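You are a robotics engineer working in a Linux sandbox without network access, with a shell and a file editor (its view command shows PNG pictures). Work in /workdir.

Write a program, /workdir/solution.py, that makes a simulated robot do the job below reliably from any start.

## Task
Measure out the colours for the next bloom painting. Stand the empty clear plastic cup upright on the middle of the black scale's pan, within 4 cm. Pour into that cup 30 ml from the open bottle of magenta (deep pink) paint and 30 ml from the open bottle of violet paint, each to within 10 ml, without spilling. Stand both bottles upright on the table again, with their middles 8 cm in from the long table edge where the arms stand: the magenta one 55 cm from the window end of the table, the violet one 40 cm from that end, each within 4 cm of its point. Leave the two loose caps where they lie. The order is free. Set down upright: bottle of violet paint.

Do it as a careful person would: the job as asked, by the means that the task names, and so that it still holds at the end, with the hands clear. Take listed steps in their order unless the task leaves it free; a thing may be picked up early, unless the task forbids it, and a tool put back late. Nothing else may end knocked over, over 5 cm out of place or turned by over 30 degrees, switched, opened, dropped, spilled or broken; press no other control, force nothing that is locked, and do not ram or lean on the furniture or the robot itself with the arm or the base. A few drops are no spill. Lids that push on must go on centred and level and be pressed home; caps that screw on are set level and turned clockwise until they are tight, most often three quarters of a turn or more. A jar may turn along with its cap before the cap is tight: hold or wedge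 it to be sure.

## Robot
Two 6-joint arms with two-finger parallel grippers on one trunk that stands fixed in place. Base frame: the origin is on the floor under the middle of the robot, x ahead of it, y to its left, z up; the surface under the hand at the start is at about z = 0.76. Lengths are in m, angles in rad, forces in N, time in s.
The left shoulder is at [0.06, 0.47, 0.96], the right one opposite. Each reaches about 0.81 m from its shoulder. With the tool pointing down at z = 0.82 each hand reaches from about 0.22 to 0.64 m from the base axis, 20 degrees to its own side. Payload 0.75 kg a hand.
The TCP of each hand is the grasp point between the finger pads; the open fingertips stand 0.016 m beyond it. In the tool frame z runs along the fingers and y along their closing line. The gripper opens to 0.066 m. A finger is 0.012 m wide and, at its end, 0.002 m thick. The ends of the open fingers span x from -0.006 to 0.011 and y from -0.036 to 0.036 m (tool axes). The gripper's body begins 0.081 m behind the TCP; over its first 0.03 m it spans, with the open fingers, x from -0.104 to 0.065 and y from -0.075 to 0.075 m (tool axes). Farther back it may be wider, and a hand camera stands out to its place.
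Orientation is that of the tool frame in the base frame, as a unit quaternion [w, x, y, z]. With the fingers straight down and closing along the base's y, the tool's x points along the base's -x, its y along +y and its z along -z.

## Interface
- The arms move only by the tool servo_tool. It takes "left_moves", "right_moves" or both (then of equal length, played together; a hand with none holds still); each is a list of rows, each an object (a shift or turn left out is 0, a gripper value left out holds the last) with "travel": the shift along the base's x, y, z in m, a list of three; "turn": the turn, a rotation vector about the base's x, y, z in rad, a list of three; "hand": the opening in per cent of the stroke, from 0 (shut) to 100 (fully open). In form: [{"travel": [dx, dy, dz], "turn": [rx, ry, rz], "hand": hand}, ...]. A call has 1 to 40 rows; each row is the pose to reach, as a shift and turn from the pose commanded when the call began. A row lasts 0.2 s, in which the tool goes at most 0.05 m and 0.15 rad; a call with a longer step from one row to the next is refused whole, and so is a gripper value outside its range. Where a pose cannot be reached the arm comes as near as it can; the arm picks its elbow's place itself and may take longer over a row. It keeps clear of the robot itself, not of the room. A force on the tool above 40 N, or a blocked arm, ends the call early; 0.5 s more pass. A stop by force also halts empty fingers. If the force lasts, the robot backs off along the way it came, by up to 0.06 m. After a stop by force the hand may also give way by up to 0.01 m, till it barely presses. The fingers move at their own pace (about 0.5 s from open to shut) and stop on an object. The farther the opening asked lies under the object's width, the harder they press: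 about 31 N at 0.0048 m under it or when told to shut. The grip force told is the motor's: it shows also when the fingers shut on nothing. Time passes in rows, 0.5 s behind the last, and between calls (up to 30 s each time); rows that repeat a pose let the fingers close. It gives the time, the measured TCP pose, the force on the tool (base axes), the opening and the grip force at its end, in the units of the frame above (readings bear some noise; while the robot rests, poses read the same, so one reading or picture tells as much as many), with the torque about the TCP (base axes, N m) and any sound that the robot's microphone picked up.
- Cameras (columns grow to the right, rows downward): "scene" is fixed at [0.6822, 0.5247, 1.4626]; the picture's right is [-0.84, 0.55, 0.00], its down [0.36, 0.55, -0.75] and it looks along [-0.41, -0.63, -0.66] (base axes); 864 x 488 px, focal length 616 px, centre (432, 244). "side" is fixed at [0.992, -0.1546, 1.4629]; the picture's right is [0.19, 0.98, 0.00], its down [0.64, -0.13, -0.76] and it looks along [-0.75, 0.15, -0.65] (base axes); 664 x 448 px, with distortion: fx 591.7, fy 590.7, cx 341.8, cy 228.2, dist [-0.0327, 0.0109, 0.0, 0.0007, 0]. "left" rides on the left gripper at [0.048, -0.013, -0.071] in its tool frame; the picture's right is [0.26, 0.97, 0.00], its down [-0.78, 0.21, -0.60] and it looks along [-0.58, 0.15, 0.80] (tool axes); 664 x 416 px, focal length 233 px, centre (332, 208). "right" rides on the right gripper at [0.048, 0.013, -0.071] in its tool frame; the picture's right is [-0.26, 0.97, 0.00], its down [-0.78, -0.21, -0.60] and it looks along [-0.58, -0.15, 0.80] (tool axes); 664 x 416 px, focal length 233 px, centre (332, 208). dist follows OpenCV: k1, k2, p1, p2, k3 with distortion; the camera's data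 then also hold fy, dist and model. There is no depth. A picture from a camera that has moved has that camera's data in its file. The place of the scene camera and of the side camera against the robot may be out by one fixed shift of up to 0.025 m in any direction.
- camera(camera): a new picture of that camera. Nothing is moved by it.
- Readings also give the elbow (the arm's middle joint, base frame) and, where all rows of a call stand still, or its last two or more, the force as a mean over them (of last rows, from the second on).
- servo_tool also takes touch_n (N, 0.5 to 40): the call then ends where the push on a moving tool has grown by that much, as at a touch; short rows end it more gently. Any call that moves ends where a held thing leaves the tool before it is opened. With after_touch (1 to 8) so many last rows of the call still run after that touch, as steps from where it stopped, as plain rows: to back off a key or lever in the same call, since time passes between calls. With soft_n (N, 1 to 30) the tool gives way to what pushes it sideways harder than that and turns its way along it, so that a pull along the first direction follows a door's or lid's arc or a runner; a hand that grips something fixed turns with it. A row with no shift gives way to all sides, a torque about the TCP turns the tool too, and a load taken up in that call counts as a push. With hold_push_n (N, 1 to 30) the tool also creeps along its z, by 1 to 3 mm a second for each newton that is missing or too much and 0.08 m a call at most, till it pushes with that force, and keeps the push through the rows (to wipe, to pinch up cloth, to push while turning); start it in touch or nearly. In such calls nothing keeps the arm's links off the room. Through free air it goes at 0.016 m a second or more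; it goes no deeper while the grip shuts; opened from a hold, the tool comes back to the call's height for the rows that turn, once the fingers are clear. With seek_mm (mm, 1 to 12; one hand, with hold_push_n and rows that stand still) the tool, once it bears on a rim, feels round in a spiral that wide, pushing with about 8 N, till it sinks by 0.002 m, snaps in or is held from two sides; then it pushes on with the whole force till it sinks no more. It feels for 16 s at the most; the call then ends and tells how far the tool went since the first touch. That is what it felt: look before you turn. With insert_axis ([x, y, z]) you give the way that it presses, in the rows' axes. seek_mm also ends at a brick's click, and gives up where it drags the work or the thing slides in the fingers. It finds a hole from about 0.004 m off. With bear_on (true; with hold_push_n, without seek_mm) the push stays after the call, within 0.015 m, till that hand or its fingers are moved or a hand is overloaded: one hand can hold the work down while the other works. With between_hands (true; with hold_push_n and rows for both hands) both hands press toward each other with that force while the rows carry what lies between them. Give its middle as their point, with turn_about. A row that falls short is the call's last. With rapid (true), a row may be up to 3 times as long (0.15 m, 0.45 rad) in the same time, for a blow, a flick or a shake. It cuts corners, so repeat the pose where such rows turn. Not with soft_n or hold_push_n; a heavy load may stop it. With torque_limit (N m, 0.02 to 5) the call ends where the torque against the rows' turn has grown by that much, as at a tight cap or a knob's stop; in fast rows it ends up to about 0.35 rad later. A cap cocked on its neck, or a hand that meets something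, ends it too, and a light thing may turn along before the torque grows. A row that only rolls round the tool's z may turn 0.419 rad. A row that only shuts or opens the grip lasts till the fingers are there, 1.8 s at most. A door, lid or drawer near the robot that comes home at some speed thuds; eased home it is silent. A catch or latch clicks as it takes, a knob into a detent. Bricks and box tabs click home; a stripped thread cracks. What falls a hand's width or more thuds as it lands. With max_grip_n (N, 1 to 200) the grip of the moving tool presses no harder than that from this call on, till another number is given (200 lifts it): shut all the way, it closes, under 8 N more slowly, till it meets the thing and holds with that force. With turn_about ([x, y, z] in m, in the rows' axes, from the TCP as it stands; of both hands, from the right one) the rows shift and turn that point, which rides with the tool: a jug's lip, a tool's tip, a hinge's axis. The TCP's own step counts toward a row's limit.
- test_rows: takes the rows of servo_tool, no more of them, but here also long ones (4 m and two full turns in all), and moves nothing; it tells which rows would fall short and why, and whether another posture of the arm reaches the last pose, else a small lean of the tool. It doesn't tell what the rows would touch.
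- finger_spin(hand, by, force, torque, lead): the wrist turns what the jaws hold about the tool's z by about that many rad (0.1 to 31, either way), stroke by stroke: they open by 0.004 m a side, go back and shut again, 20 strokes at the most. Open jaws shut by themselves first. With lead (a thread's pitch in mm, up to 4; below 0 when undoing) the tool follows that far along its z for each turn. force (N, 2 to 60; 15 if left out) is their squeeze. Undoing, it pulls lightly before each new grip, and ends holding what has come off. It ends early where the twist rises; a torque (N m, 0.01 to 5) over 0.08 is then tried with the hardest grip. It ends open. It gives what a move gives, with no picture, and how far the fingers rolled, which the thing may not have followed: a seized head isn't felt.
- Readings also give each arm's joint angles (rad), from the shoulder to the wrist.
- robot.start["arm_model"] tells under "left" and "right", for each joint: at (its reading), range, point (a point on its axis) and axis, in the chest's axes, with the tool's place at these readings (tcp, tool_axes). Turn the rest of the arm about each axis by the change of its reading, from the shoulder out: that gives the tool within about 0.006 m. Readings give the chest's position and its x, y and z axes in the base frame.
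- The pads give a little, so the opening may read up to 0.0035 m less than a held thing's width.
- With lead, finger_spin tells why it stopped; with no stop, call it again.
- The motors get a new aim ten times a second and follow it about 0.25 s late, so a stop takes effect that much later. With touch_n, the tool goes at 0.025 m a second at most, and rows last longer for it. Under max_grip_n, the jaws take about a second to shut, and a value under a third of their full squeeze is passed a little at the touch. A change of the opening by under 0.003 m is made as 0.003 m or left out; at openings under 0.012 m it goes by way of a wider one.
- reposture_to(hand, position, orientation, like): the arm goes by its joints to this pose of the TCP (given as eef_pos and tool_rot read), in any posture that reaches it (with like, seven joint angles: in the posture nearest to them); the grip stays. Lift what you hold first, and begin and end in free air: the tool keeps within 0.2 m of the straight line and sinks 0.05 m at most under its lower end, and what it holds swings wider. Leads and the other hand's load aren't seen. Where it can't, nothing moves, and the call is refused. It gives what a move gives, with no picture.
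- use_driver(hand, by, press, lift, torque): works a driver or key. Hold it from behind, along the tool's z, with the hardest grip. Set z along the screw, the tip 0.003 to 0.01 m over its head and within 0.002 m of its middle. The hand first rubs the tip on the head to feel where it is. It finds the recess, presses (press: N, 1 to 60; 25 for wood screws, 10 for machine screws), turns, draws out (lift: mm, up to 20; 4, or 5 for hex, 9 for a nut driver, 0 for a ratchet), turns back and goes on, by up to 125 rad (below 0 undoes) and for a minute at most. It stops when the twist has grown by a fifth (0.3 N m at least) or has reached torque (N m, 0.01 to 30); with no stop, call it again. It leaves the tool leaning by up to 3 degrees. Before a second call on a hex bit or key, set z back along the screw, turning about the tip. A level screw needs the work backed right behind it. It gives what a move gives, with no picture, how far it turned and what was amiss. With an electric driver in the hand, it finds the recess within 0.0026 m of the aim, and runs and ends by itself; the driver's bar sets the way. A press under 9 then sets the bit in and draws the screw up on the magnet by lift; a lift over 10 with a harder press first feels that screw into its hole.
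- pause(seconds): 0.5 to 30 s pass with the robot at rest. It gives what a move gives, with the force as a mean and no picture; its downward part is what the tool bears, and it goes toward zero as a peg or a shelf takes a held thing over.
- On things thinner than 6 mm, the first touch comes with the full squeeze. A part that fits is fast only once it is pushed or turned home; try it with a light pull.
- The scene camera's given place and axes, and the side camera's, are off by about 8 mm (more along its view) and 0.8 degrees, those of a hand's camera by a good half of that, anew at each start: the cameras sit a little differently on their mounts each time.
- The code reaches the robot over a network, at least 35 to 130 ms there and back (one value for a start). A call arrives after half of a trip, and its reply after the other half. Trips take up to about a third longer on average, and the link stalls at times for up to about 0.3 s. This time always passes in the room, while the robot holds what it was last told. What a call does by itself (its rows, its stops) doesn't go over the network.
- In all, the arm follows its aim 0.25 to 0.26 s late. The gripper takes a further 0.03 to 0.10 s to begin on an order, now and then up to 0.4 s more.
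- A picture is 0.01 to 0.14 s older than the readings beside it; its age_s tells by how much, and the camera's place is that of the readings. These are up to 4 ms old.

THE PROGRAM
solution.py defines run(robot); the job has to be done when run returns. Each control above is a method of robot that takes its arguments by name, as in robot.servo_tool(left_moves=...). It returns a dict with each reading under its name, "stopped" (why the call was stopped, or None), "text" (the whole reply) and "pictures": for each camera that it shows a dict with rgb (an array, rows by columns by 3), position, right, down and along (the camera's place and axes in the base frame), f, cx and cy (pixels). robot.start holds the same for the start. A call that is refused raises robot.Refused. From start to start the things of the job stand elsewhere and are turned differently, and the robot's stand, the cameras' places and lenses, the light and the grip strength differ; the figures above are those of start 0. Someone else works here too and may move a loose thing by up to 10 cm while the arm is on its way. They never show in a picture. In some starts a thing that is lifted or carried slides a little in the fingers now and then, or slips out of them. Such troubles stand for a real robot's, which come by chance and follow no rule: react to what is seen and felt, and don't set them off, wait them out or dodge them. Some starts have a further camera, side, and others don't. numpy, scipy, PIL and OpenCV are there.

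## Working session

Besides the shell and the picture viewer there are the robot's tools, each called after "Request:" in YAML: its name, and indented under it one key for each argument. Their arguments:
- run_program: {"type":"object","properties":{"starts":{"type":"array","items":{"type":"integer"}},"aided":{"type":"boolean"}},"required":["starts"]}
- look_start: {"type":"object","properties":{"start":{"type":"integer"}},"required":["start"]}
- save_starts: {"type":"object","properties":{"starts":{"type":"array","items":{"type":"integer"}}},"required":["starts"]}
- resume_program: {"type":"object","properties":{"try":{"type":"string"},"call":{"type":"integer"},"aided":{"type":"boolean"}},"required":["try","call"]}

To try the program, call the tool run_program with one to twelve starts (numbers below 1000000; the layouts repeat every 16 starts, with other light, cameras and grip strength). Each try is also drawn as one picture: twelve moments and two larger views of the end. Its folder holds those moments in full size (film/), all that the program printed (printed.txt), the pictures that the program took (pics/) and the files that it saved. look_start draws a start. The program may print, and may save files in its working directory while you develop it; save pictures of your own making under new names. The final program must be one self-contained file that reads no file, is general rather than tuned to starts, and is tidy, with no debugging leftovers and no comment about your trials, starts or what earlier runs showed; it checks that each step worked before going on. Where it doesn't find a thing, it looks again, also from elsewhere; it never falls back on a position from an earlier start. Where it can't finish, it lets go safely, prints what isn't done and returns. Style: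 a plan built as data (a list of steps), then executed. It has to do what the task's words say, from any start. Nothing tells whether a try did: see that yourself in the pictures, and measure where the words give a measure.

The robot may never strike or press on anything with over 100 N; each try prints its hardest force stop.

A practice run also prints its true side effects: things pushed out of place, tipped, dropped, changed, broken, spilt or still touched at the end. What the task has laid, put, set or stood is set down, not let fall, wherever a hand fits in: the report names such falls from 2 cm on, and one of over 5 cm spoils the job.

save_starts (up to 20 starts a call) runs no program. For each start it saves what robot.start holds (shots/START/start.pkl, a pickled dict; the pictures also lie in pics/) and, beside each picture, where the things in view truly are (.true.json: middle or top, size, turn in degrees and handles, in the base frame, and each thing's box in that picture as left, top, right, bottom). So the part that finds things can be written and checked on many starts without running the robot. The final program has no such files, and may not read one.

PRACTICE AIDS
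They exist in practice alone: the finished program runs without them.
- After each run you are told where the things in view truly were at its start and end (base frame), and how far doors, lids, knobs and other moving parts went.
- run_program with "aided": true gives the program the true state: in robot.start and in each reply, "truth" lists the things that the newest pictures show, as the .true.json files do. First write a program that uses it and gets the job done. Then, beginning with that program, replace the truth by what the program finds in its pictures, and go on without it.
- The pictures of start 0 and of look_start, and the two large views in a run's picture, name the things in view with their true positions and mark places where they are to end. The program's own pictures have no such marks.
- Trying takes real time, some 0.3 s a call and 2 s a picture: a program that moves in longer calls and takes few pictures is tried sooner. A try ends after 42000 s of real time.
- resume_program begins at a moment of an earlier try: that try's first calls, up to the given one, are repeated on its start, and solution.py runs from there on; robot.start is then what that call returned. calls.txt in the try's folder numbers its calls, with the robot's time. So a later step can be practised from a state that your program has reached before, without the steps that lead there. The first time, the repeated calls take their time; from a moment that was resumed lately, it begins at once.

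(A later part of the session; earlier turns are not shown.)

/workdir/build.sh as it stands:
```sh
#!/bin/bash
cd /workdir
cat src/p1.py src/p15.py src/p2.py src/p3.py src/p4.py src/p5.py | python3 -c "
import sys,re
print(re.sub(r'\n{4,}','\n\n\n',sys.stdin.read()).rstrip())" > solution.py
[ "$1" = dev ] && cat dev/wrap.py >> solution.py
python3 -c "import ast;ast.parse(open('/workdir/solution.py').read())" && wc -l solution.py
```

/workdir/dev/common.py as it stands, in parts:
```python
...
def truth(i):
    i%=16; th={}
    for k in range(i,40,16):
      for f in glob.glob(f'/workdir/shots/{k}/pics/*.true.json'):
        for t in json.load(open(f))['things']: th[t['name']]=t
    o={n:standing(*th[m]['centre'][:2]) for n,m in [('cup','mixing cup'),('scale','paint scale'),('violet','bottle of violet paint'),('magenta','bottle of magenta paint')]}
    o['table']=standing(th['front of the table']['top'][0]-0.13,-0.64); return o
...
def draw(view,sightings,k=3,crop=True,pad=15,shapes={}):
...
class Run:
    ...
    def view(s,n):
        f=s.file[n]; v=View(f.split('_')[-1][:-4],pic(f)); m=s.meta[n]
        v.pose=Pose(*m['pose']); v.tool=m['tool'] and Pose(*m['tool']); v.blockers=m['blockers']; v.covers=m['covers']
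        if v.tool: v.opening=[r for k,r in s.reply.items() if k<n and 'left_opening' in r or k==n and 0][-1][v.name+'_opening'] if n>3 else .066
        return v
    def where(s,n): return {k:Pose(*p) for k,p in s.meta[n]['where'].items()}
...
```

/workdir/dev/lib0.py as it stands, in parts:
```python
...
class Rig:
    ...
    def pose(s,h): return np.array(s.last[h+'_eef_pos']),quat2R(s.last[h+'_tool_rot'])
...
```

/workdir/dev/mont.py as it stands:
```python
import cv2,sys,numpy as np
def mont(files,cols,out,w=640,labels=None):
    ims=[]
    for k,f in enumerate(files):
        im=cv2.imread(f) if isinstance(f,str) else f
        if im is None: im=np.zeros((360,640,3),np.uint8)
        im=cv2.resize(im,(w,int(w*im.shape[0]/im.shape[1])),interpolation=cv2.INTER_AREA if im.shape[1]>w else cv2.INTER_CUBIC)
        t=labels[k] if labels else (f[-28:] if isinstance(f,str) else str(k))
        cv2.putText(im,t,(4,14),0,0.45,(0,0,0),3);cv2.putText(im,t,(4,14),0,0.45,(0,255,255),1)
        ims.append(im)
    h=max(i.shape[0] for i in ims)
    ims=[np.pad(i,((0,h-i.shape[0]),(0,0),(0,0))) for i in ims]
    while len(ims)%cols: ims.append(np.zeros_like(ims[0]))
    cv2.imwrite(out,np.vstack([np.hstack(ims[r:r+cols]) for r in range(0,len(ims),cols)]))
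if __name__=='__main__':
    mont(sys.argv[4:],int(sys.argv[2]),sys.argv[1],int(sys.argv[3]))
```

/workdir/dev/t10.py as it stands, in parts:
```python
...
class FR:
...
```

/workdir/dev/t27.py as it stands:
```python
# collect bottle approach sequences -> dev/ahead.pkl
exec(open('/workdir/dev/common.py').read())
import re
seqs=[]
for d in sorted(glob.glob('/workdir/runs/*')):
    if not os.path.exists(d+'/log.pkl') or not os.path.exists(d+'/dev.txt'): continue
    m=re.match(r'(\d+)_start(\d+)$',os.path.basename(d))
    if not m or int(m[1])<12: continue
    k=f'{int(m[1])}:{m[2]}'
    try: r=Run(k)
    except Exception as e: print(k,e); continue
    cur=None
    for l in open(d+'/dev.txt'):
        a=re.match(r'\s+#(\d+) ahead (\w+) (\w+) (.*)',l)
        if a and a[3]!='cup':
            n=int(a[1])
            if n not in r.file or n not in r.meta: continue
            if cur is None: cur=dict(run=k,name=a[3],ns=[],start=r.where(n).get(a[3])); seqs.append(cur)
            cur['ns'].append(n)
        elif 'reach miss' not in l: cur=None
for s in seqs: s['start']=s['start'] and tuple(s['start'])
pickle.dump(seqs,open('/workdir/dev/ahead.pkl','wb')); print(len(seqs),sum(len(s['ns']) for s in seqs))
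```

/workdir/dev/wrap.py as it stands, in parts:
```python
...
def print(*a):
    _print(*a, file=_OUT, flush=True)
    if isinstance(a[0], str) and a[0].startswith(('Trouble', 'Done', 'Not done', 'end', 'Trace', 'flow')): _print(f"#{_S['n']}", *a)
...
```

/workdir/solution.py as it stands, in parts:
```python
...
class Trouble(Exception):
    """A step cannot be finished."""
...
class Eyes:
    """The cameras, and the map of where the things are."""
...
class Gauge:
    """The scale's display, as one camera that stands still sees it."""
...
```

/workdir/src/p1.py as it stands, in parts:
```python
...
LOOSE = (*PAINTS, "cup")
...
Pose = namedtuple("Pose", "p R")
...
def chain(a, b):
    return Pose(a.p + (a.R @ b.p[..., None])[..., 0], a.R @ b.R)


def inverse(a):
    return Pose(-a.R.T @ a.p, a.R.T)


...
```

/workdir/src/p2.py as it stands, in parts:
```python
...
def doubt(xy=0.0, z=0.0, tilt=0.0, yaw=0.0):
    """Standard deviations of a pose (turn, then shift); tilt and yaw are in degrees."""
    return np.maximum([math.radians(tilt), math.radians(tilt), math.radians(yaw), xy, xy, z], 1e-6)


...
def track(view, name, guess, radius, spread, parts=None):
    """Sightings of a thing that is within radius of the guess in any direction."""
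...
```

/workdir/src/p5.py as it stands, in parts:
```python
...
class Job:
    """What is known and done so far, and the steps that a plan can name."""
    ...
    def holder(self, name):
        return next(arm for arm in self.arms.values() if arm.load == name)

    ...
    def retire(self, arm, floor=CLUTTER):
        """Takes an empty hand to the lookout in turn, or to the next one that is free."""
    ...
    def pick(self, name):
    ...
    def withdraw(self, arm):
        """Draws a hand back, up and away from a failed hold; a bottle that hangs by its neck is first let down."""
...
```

View /workdir/dev/m1.png

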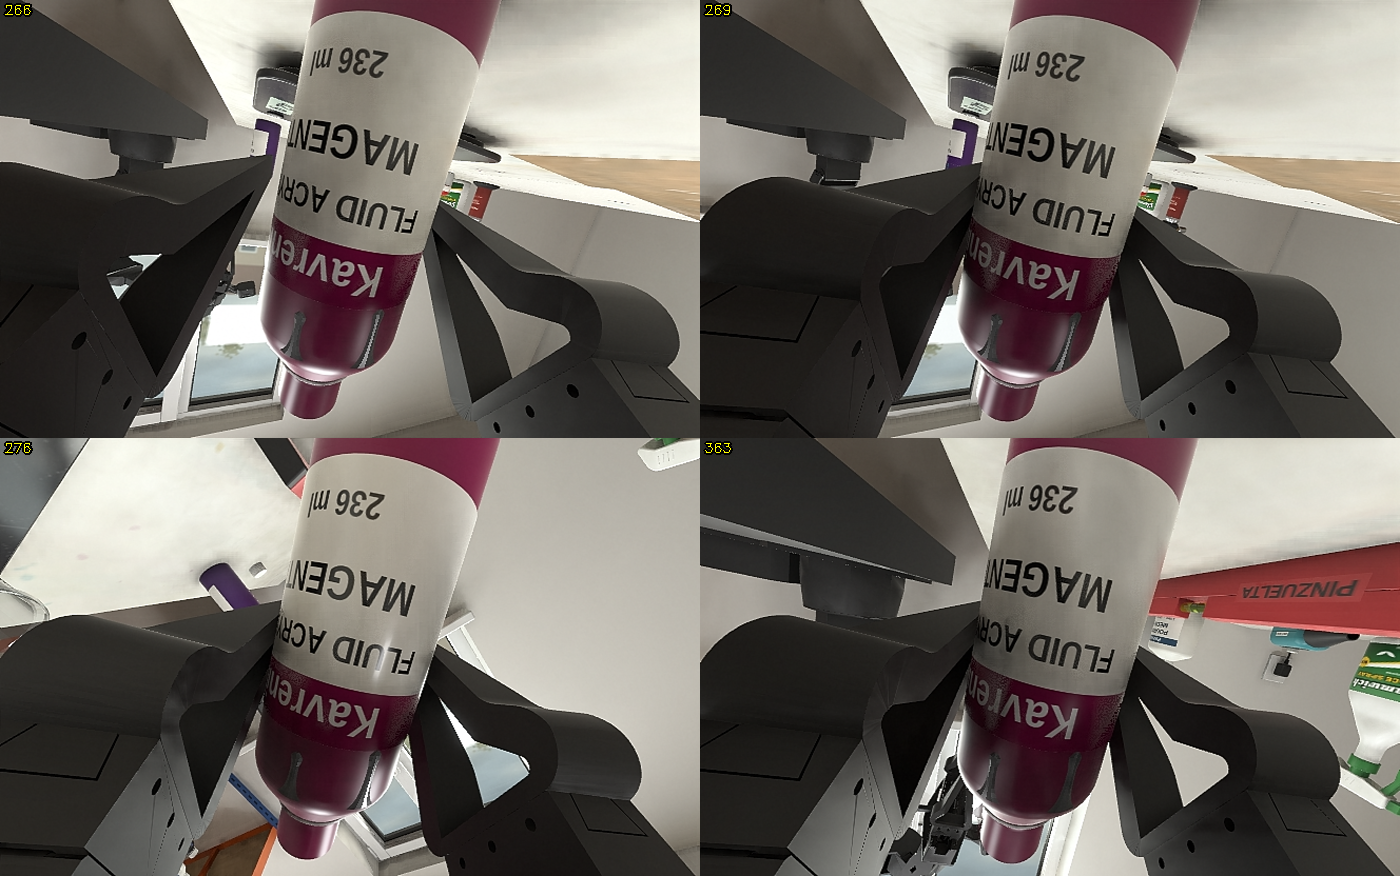

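```bash
cd /workdir; export OMP_NUM_THREADS=1 OPENBLAS_NUM_THREADS=1
cat > dev/t29.py <<'E'
# withdraw after a failed sighting, offline
__name__='x'
exec(open('/workdir/dev/t10.py').read())
def trial2(i):
    global J
    for name in LOOSE:
      for k in (0,2,3):
        J=Job(FR(i)); T=truth(i); J.where.update({n:v for n,v in T.items() if n!='table'}); J.eyes.corner=T['table']
        J.eyes.view=lambda c:None; J.eyes.locate=lambda *a,**kw:[]; cnt=[0]
        def sa(a,n,e):
            cnt[0]+=1
            return None if cnt[0]>k else chain(inverse(a.pose),e)
        J.eyes.seen_ahead=sa
        for a in J.arms.values(): J.retire(a)
        try:
            J.pick(name); a=J.holder(name); a.grasp=None; J.withdraw(a)
        except Trouble as e:
            if 'not where' not in str(e): print(i,name,k,e,[a.pose.p.round(2) for a in J.arms.values()])
for i in range(int(sys.argv[1]),int(sys.argv[2])): trial2(i)
E
(python3 dev/t29.py 0 8 & python3 dev/t29.py 8 16; wait); echo done
```

```text
done
```

```bash
cd /workdir
cat > dev/fault.py <<'E'

_F = {}
def _once(key, n=1):
    _F[key] = _F.get(key, 0) + 1
    return _F[key] == n
_ei = Eyes.__init__
def _init(s, robot, arms):
    _ei(s, robot, arms); s.fixed = ['scene']
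Eyes.__init__ = _init
_sa = Eyes.seen_ahead
Eyes.seen_ahead = lambda s, a, n, x: None if n == 'violet' and _once('sa', 3) else _sa(s, a, n, x)
_bf2 = between_fingers
def between_fingers(v, n, g, play):
    sc, p = _bf2(v, n, g, play)
    return (0 if n in ('cup', 'magenta') and _once('bf' + n) else sc), p
_gg = Gauge.grams
def _grams(s):
    g = _gg(s)
    if g > 55 and _once('g'): raise Trouble('forced: cannot read the scale any more')
    return g
Gauge.grams = _grams
E
./build.sh dev; cat dev/fault.py >> solution.py
```

```text
1625 solution.py
```

Request:
run_program:
  starts: [118]
  aided: true

```text
start 118: the program ran to its end; ended at 453 s after 562 calls; force stops 0; side effects: none; picture: runs/024_start118/film.png
truly, at the start (base frame, m): mixing cup middle [0.411, 0.298, 0.796], turned -91.0 degrees; paint scale pan top [0.428, 0.101, 0.778], turned -90.0 degrees; bottle of magenta paint middle [0.302, 0.279, 0.834], turned -96.0 degrees; front of the table top [0.39, -0.17, 0.76], turned -90.0 degrees; bottle of violet paint middle [0.468, -0.217, 0.834], turned -86.0 degrees; paint scale tare button middle [0.324, 0.046, 0.779], slid to -0.0 (shut 0.0, open 0.002); paint scale middle [0.41, 0.101, 0.769], turned -90.0 degrees; lid middle [0.35, 0.4, 0.769], turned -90.0 degrees; lid middle [0.35, -0.35, 0.769], turned -90.0 degrees
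truly, at the end (base frame, m): mixing cup middle [0.426, 0.098, 0.814], turned -98.0 degrees; paint scale pan top [0.428, 0.101, 0.778], turned -90.0 degrees; bottle of magenta paint middle [0.339, -0.086, 0.834], turned -115.0 degrees; front of the table top [0.39, -0.17, 0.76], turned -90.0 degrees; bottle of violet paint middle [0.331, -0.227, 0.834], turned -59.0 degrees; paint scale middle [0.41, 0.101, 0.769], turned -90.0 degrees; paint scale tare button middle [0.324, 0.046, 0.779], slid to -0.0 (shut 0.0, open 0.002); lid middle [0.35, -0.35, 0.769], turned -90.0 degrees; spirit level middle [0.535, -0.279, 0.786], turned -90.0 degrees; lid middle [0.35, 0.4, 0.769], turned -90.0 degrees
truly, parts that move: paint scale tare button slides from 0 (shut) to 2 (open) mm: -0 at the start, -0 to -0 on the way, -0 at the end; paint tray turns from 0 (shut) to 360 (open) degrees: 0 at the start, 0 to 0 on the way, 0 at the end; dial turns from 0 (shut) to 355 (open) degrees: 0 at the start, 0 to 0 on the way, 0 at the end; medium pump slides from 0 (shut) to 13 (open) mm: -0 at the start, -0 to -0 on the way, -0 at the end; blower switch slides from 0 (shut) to 14 (open) mm: 0 at the start, 0 to 0 on the way, 0 at the end; gas knob of the torch turns from 0 (shut) to 90 (open) degrees: 0 at the start, 0 to 0 on the way, 0 at the end
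#21 Trouble: the cup is not where it was.
#39 Trouble: the cup is not between the fingers.
#101 Trouble: the violet is not where it was.
#296 Trouble: the magenta is not between the fingers.
#395 Trouble: forced: cannot read the scale any more.
#562 Done: 34 g of violet, 33 g of magenta in the cup.
#562 end #562 t=452 cpu=35
```

```bash
cd /workdir; cut -c1-200 runs/024_start118/dev.txt | grep -v "reach miss" | sed -n '1,400p' | grep -v "fingers"
```

```text
#0 t=0 survey None
  #10 loc scale err[ -1 -13   0] t0/0; magenta err[ -6 -12   0] t0/0; violet err[ 1 -7  0] t0/0; cup err[ -5 -12   0] t0/0 
  corner (array([ 0.26 , -0.644,  0.76 ]), 0.5)
#10 t=8 pick cup
  #13 loc scale err[  0 -13   0] t0/0; violet err[ 2 -6  0] t0/0; magenta err[ -4 -12   0] t0/0; cup err[ -4 -11  -1] t0/0 
  #15 ahead left cup (array([-20, -17, 173]), 'cup err[ 14  -4 -17] t3/0')
  #17 ahead left cup None
Trouble: the cup is not where it was.
#23 t=27 survey None
  #28 loc scale err[  0 -14   0] t0/0; magenta err[ -5 -11   0] t0/0; violet err[ 2 -6  0] t0/0; cup err[ -3 -11  -1] t0/0 
#28 t=31 pick cup
  #31 loc scale err[  0 -13   0] t0/0; violet err[ 2 -6  0] t0/0; magenta err[ -5 -10   0] t0/0; cup err[ -3 -11  -1] t0/0 
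  #33 ahead left cup (array([-11, -14, 169]), 'cup err[  9  -9 -14] t3/0')
  #35 ahead left cup (array([ -1, -24, 131]), 'cup err[  9 -10 -17] t2/0')
  #37 ahead left cup (array([ -1, -22, 102]), 'cup err[  7  -9 -16] t2/0')
#45 t=53 survey None
  #49 loc scale err[-1 -8  0] t0/0; magenta err[-6 -9  0] t0/0; violet err[ 2 -5  0] t0/0; cup err[-4 -8  0] t0/0 
#49 t=55 pick cup
  #52 loc scale err[-2 -7  0] t0/0; violet err[ 1 -5  0] t0/0; magenta err[-7 -8  0] t0/0; cup err[-5 -8  0] t0/0 
  #54 ahead left cup (array([ -9, -16, 159]), 'cup err[ 7 -8 -1] t2/0')
  #56 ahead left cup (array([ -2, -22, 138]), 'cup err[  6  -9 -12] t2/0')
  #58 ahead left cup (array([  1, -24, 102]), 'cup err[  4  -9 -11] t2/0')
#64 t=72 place cup
  #66 loc scale err[  1 -16   0] t0/0; violet err[ 3 -7  0] t0/0; magenta err[ -4 -13   0] t0/0 
  #70 loc scale err[  1 -16   0] t0/0 
  #74 loc scale err[  3 -18   0] t0/0 
  #81 touched 0.025 ([0.777, 0.852], 2)
#83 t=89 pick violet
  #86 loc scale err[ -2 -11   0] t0/0; violet err[ 1 -7  0] t0/0; cup err[ -3 -10  -1] t0/0 UNSEEN ['magenta']
  #92 ahead right violet (array([ 58, -30, 125]), 'violet err[ 22 -18   4] t4/0')
  #94 ahead right violet (array([ 67,   2, 100]), 'violet err[ 19 -20   1] t4/0')
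Trouble: the violet is not where it was.
#103 t=120 survey None
  #108 loc scale err[ -2 -14   0] t0/0; magenta err[ -6 -12   0] t0/0; violet err[ 1 -7  0] t0/0; cup err[ -3 -10   0] t0/0 
#108 t=124 pick violet
  #111 loc scale err[ -2 -13   0] t0/0; violet err[ 2 -7  0] t0/0; magenta err[ -6 -12   0] t0/0; cup err[ -3 -10   0] t0/0 
  #116 ahead right violet (array([ 60, -29, 124]), 'violet err[ 21 -20   3] t4/0')
  #118 ahead right violet (array([67,  1, 99]), 'violet err[ 18 -20   1] t4/0')
  #120 ahead right violet (array([64,  1, 75]), 'violet err[ 17 -20   0] t4/0')
#126 t=145 pour violet
  #128 loc scale err[ -1 -11   0] t0/0; magenta err[ -6 -11   0] t0/0; cup err[-3 -9 -1] t0/0 
  #134 loc scale err[ -4 -11   0] t0/0; cup err[-3 -9  0] t0/0; violet err[-5 -6  1] t41/41 
  #138 loc scale err[ 2 -4  0] t0/0; cup err[ 3 -5  0] t0/0; violet err[ 3 -5  2] t67/67 
  #142 loc scale err[ 3 -4  0] t0/0; cup err[ 5 -2  0] t0/0; violet err[1 4 3] t66/66 
  #146 steady 7 (0.9407563209533691, 0.837493360042572)
  weights left [29]7 [27]8 8 8 9 9 9 10 10 10 11 11 11 12 12 12 13 13 13 13 13 [25]15 16 16 16 17 17 18 18 19 19 20 20 20 21 21 21 21 22 22 22 23 23 23 23 24 24 24 24 [23]26 27 27 28 29 29 30 30 31 31
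  #257 steady 41 (0.898858904838562, 0.820258617401123)
#258 t=196 place violet
  #260 loc scale err[ -2 -12   0] t0/0; magenta err[ -2 -14   0] t0/0; cup err[ -1 -10   0] t0/0 
  #265 loc scale err[  3 -18   0] t0/0; violet err[ 5 -9  0] t6/5 
  #269 loc scale err[  3 -17   0] t0/0; violet err[  3 -10   0] t1/1 
  #275 touched 0.029 ([0.76, 0.908], 0)
#277 t=219 pick magenta
  #280 loc scale err[  1 -13   0] t0/0; violet err[ 3 -8  0] t0/0; magenta err[ -4 -12   0] t0/0; cup err[-1 -9 -1] t0/0 
  #288 ahead left magenta (array([ 46, -14, 116]), 'magenta err[-17 -11  18] t5/0')
  #290 ahead left magenta (array([ 66,  -1, 102]), 'magenta err[-18 -11  16] t5/0')
  #292 ahead left magenta (array([62,  7, 78]), 'magenta err[-15 -12  15] t5/0')
  #294 ahead left magenta (array([63, -1, 72]), 'magenta err[-15 -11  16] t4/0')
#304 t=260 survey None
  #308 loc scale err[ -3 -10   0] t0/0; magenta err[-8 -7  0] t0/0; violet err[-1 -6  0] t0/0; cup err[-3 -8  0] t0/0 
#308 t=262 pick magenta
  #311 loc scale err[ -2 -12   0] t0/0; violet err[ 0 -7  0] t0/0; magenta err[-7 -9  0] t0/0; cup err[-2 -9  0] t0/0 
  #315 ahead left magenta (array([ 45,  -8, 119]), 'magenta err[-17 -11  18] t5/0')
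  #317 ahead left magenta (array([ 63,   5, 105]), 'magenta err[-17 -14  17] t5/0')
  #319 ahead left magenta (array([61,  6, 75]), 'magenta err[-14 -12  16] t5/0')
  #321 ahead left magenta (array([66,  0, 72]), 'magenta err[-15 -11  16] t4/0')
#327 t=284 pour magenta
  #329 loc scale err[  1 -15   0] t0/0; violet err[ 2 -8  0] t0/0; cup err[ -1 -11  -1] t0/0 
  #335 loc scale err[ -3 -11   0] t0/0; cup err[ -2 -10   0] t0/0; magenta err[-2 -8  2] t50/49 
  #339 loc scale err[  0 -12   0] t0/0; cup err[  0 -11   0] t0/0; magenta err[ 0 -9  1] t65/64 
  #343 loc scale err[  1 -12   0] t0/0; cup err[  3 -11   0] t0/0; magenta err[  1 -10   2] t65/65 
  #347 steady 41 (0.9257280826568604, 0.8319287896156311)
  weights right [27]41 [25]46 47 47 48 49 50 51 52 52 53 54 54 55
Trouble: forced: cannot read the scale any more.
  #399 loc scale err[  1 -13   0] t0/0; violet err[ 2 -8  0] t0/0; cup err[  1 -12   0] t0/0 
  #404 loc scale err[  1 -17   0] t0/0; magenta err[-5 -6 -5] t4/5 
  #408 loc scale err[  1 -16   0] t0/0; magenta err[-10  -4 -10] t2/1 
  #417 touched 0.028 ([0.76, 0.909], 1)
#420 t=350 survey None
  #427 loc scale err[  0 -13   0] t0/0; magenta err[-1 -9  0] t0/0; violet err[ 1 -8  0] t0/0; cup err[ -1 -11   0] t0/0 
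#427 t=358 pick magenta
  #430 loc scale err[ -1 -13   0] t0/0; violet err[ 1 -9  0] t0/0; magenta err[ -1 -10   0] t0/0; cup err[ -2 -11   0] t0/0 
  #434 ahead left magenta (array([ 51, -28, 122]), 'magenta err[-25 -10  12] t4/0')
  #436 ahead left magenta (array([70, -1, 96]), 'magenta err[-25  -6   9] t5/0')
  #438 ahead left magenta (array([65,  1, 77]), 'magenta err[-24  -5   7] t5/0')
#445 t=378 pour magenta
  #447 loc scale err[  1 -14   0] t0/0; violet err[ 2 -9  0] t0/0; cup err[ -1 -10  -1] t0/0 
  #453 loc scale err[ -3 -12   0] t0/0; cup err[-4 -9  0] t0/0; magenta err[-3 -6  0] t49/50 
  #457 loc scale err[ -2 -14   0] t0/0; cup err[ -2 -11   0] t0/0; magenta err[-2 -7  0] t66/65 
  #461 loc scale err[ -1 -13   0] t0/0; cup err[ -2 -10   0] t0/0; magenta err[-1 -7  0] t66/65 
  #466 steady 58 (0.9294379949569702, 0.8991444110870361)
  weights scene [21]58 [19]60 61 62 63 64 64 65 65 66 66 67 67 68 68 68 69 69 70 70 70 71 71 71 72 72 72 73 73 73 74
  #535 steady 74 (0.9290270209312439, 0.8705283403396606)
#536 t=424 place magenta
  #538 loc scale err[  0 -13   0] t0/0; violet err[ 2 -8  0] t0/0; cup err[ -1 -11   0] t0/0 
  #543 loc scale err[  1 -17   0] t0/0; magenta err[-3 -7 -4] t4/5 
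  #547 loc scale err[  1 -15   0] t0/0; magenta err[-4 -8 -4] t1/1 
  #554 touched 0.028 ([0.76, 0.909], 1)
#556 t=446 survey None
  #562 loc scale err[ -1 -12   0] t0/0; magenta err[ -2 -10   0] t0/0; violet err[ 1 -9  0] t0/0; cup err[ -2 -10   0] t0/0 
Done: 34 g of violet, 33 g of magenta in the cup.
end #562 t=452 cpu=35
```

View /workdir/runs/024_start118/film.png

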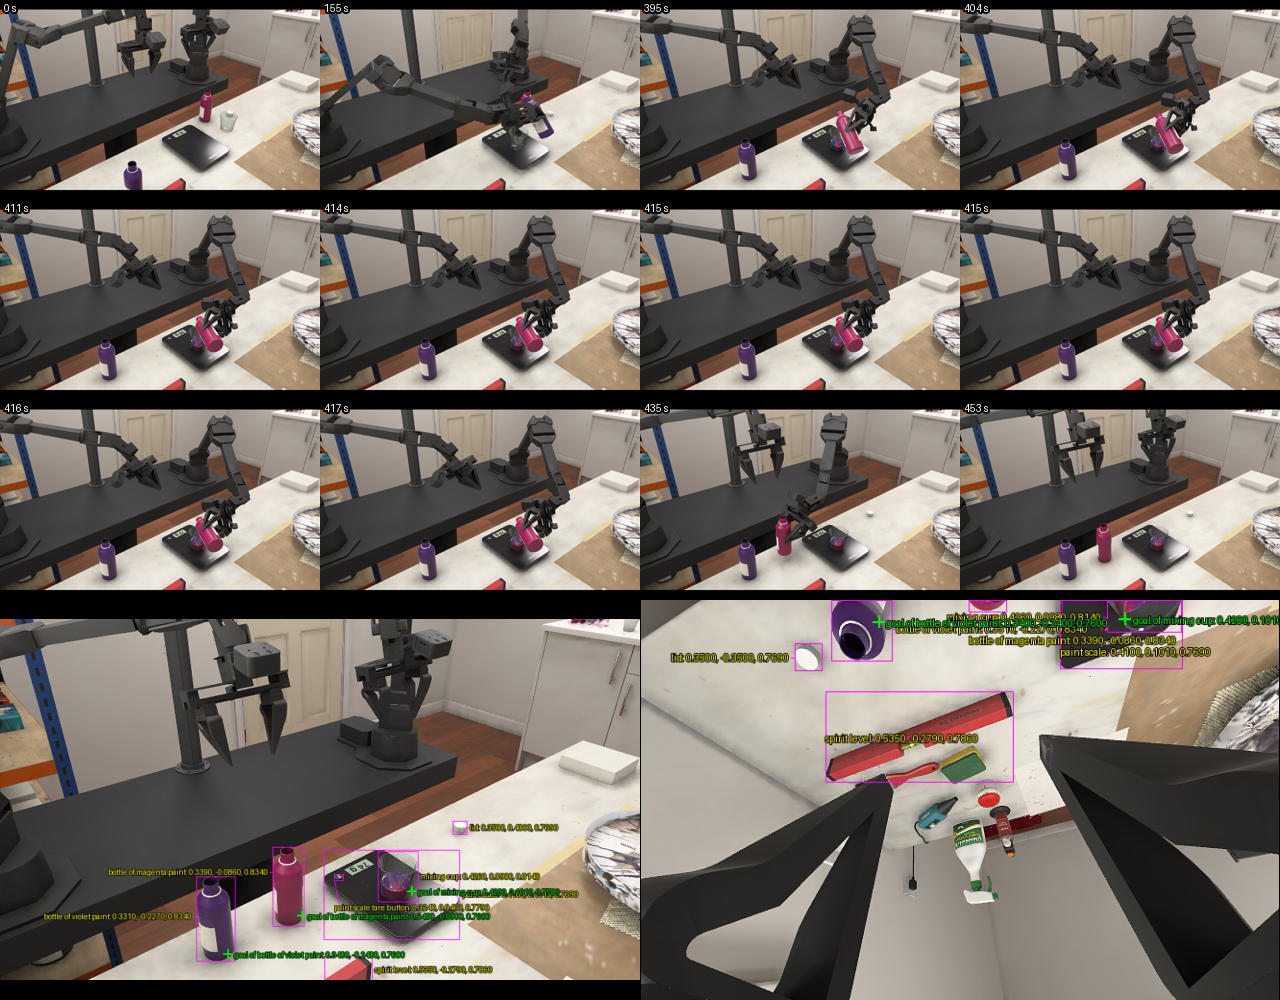

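```bash
cd /workdir; export OMP_NUM_THREADS=1 OPENBLAS_NUM_THREADS=1
sed -e "s/a\[3\]!='cup'/a[3]=='cup'/; s/ahead.pkl/aheadcup.pkl/" dev/t27.py > dev/t27c.py; python3 dev/t27c.py
cat > dev/t30.py <<'E'
exec(open('/workdir/dev/common.py').read())
seqs=pickle.load(open('/workdir/dev/aheadcup.pkl','rb')); SP=doubt(0.02,0.02,5); ims=[]; lab=[]; S=[]
for s in seqs:
    if s['start'] is None: continue
    r=Run(s['run']); exp=Pose(*s['start']); row=[]
    for n in s['ns']:
        v=r.view(n); f=track(v,'cup',exp,0.03,SP)
        sc=f[0].score if f else 0; row.append(round(sc,2)); S.append(sc)
        if sc<0.56: ims.append(draw(v,f[:1],2,False)); lab.append(f"{s['run']} {n} {sc:.2f}")
        if sc>.45: exp=f[0].pose
    if min(row)<0.65: print(s['run'],s['ns'],row)
print(np.percentile(S,[5,10,25,50,75]))
mont(ims[-9:],3,'/workdir/dev/m1.png',600,lab[-9:])
E
python3 dev/t30.py
```

```text
45 128
15:12 [16, 18] [0.85, 0.28]
15:21 [17, 19] [0.84, 0.25]
15:37 [16, 18] [0.84, 0.22]
15:51 [17, 19] [0.83, 0.13]
15:54 [17, 19] [0.87, 0.28]
21:110 [17, 19] [0.91, 0.19]
24:118 [15, 17] [0.87, 0.25]
[0.414 0.739 0.815 0.844 0.878]
```

View /workdir/dev/m1.png

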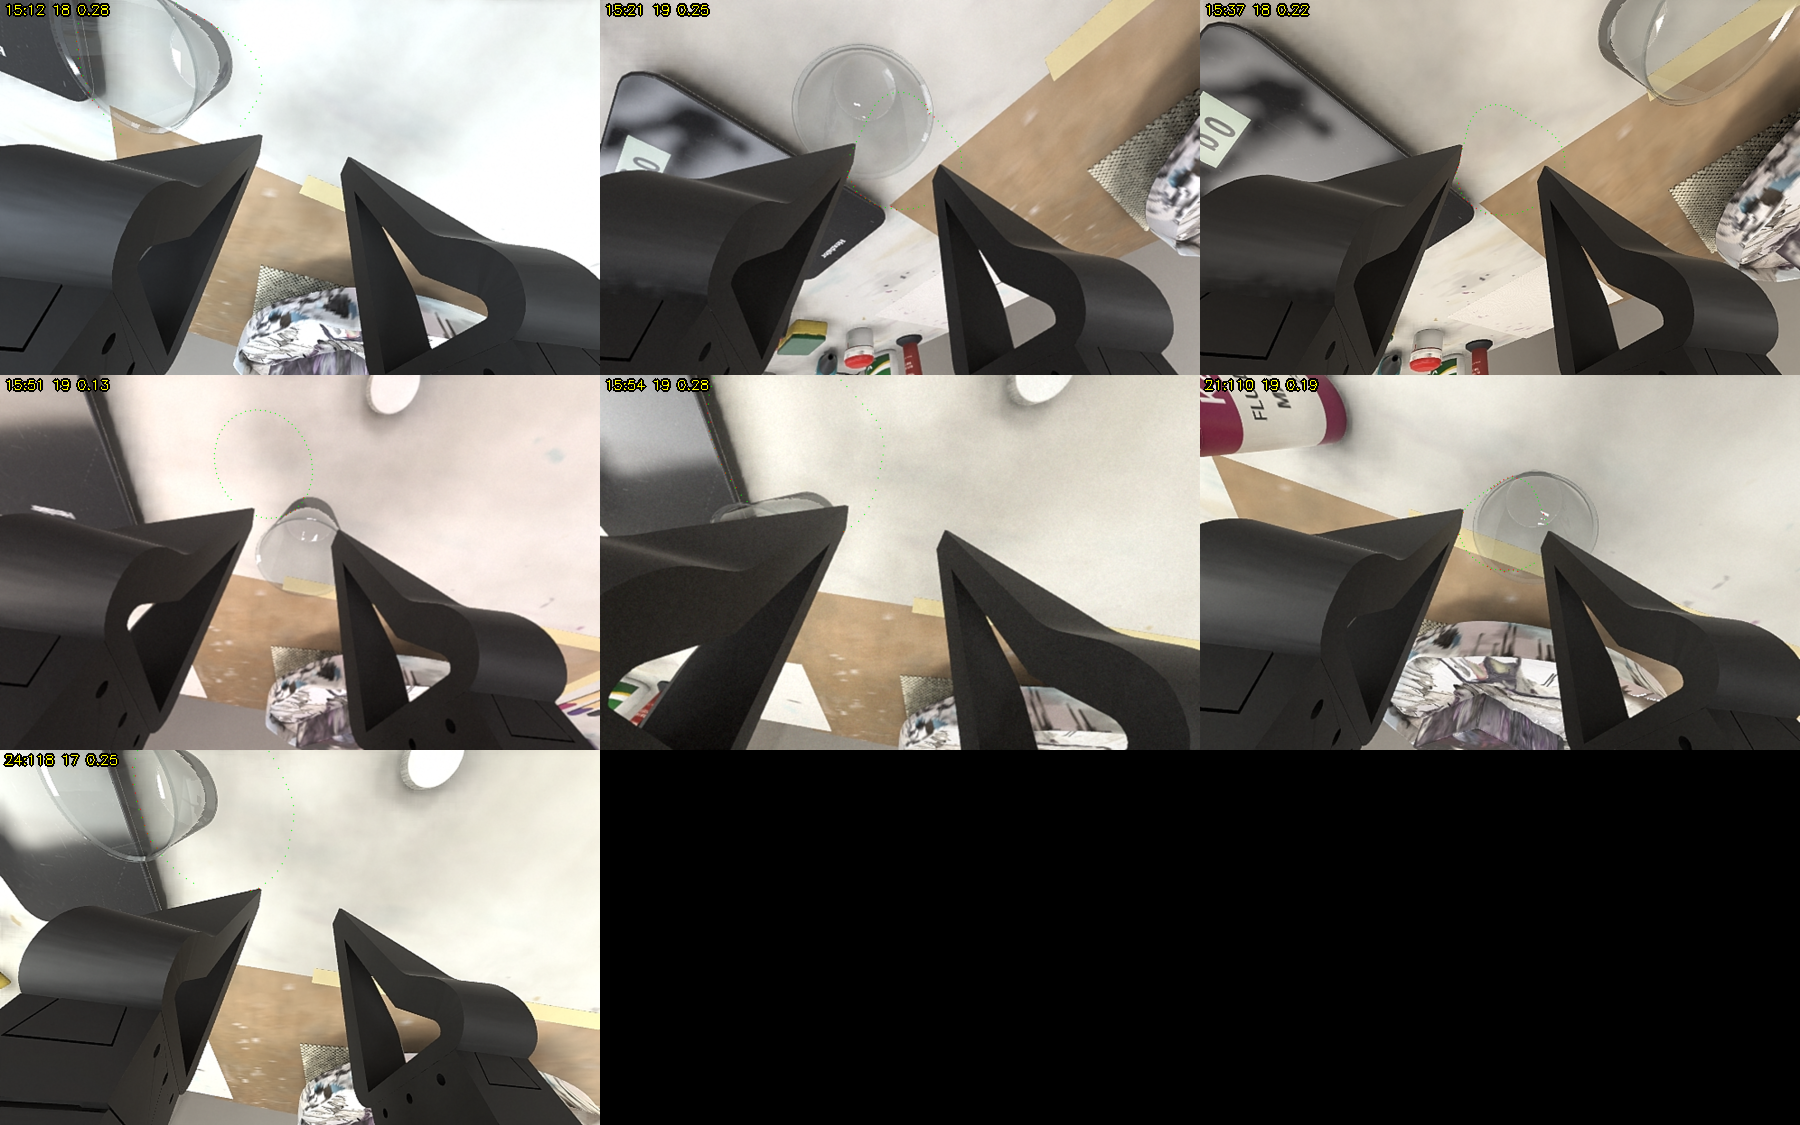

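```bash
cd /workdir; awk 'length>120' src/*.py; python3 dev/lint.py; ./build.sh dev; cat dev/ev.py | head -30; cat dev/summ.py | head -30
```

```text
unused local rings angles
unused local between_fingers view
unused local between_fingers gap
unused local cells pose
unused local searches yaw
unused local agreed self
unused local agreed centre
unused local near guess
unused local near radius
unused local expect_load views
unused local locate closer
unused local send base
unused local follow at
unused local room without
unused local stances room
unused local stances opening
unused local lambda j
unused local lambda views
unused local lambda a
unused local lambda k
unused local lambda r
unused local lambda v
unused local lambda e
unused local lambda x
unused local _trickle t0
unused local lambda g
unused local lambda r
unused local lambda path
unused local lambda x
unused local lambda k
unused local lambda r
unused local lambda x
unused local lambda k
unused local lambda r
unused globals {'LABEL_TOP'}
Trouble unused methods []
View unused methods []
Eyes unused methods []
Gauge unused methods []
Arm unused methods []
Job unused methods ['pick', 'place', 'pour']
_Robot unused methods ['__getattr__']
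stored only set()
1625 solution.py
# true events in aided runs: jumps of standing things, in-hand slides
exec(open('/workdir/dev/common.py').read())
N={'cup': 'mixing cup', 'scale': 'paint scale', 'violet': 'bottle of violet paint', 'magenta': 'bottle of magenta paint'}
for k in sys.argv[1:]:
    r=Run(k); last={}; out=[]; held={}; rel={}; rd=None
    for n in sorted(r.reply):
        rep=r.reply[n]
        if 'left_opening' in rep: rd=rep
        if n in r.meta: held={a:h for h,(a,b) in r.meta[n]['held'].items() if a}
        if n not in r.meta: continue
        for t in rep.get('truth') or []:
            for nm,full in N.items():
                if t['name']!=full: continue
                c=np.array(t['centre'])
                if nm in held and rd:
                    q=placed(inverse(tool_pose(rd,held[nm])),c)
                    if nm in rel and np.linalg.norm(q-rel[nm])>0.012: out.append(f'#{n} {nm} inhand {((q-rel[nm])*1e3).round().astype(int)}')
                    rel[nm]=q; last.pop(nm,None)
                else:
                    rel.pop(nm,None)
                    if nm in last and np.linalg.norm(c-last[nm])>0.004: out.append(f'#{n} {nm} MOVED {((c-last[nm])*1e3).round().astype(int)}')
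                    last[nm]=c
    print(k,'; '.join(out))
import pickle,json,glob,os,sys,numpy as np
for i in map(int,sys.argv[1:]):
    s=pickle.load(open(f'shots/{i}/start.pkl','rb'))
    th={}
    for f in glob.glob(f'shots/{i}/pics/*.true.json'):
        for t in json.load(open(f))['things']:
            n=t['name']
            if n=='lid': n+=str(t['centre'][1]>0)
            th[n]=t
    print('==',i,list(s['pictures']), 'L',s['left_eef_pos'],'R',s['right_eef_pos'],s['chest position'], 'sh',s['arm_model']['left']['point'][1])
    for n,t in sorted(th.items()):
        if 'button' in n: continue
        print('   ',n,t.get('centre',t.get('top')),t.get('size'),t.get('yaw'))
```

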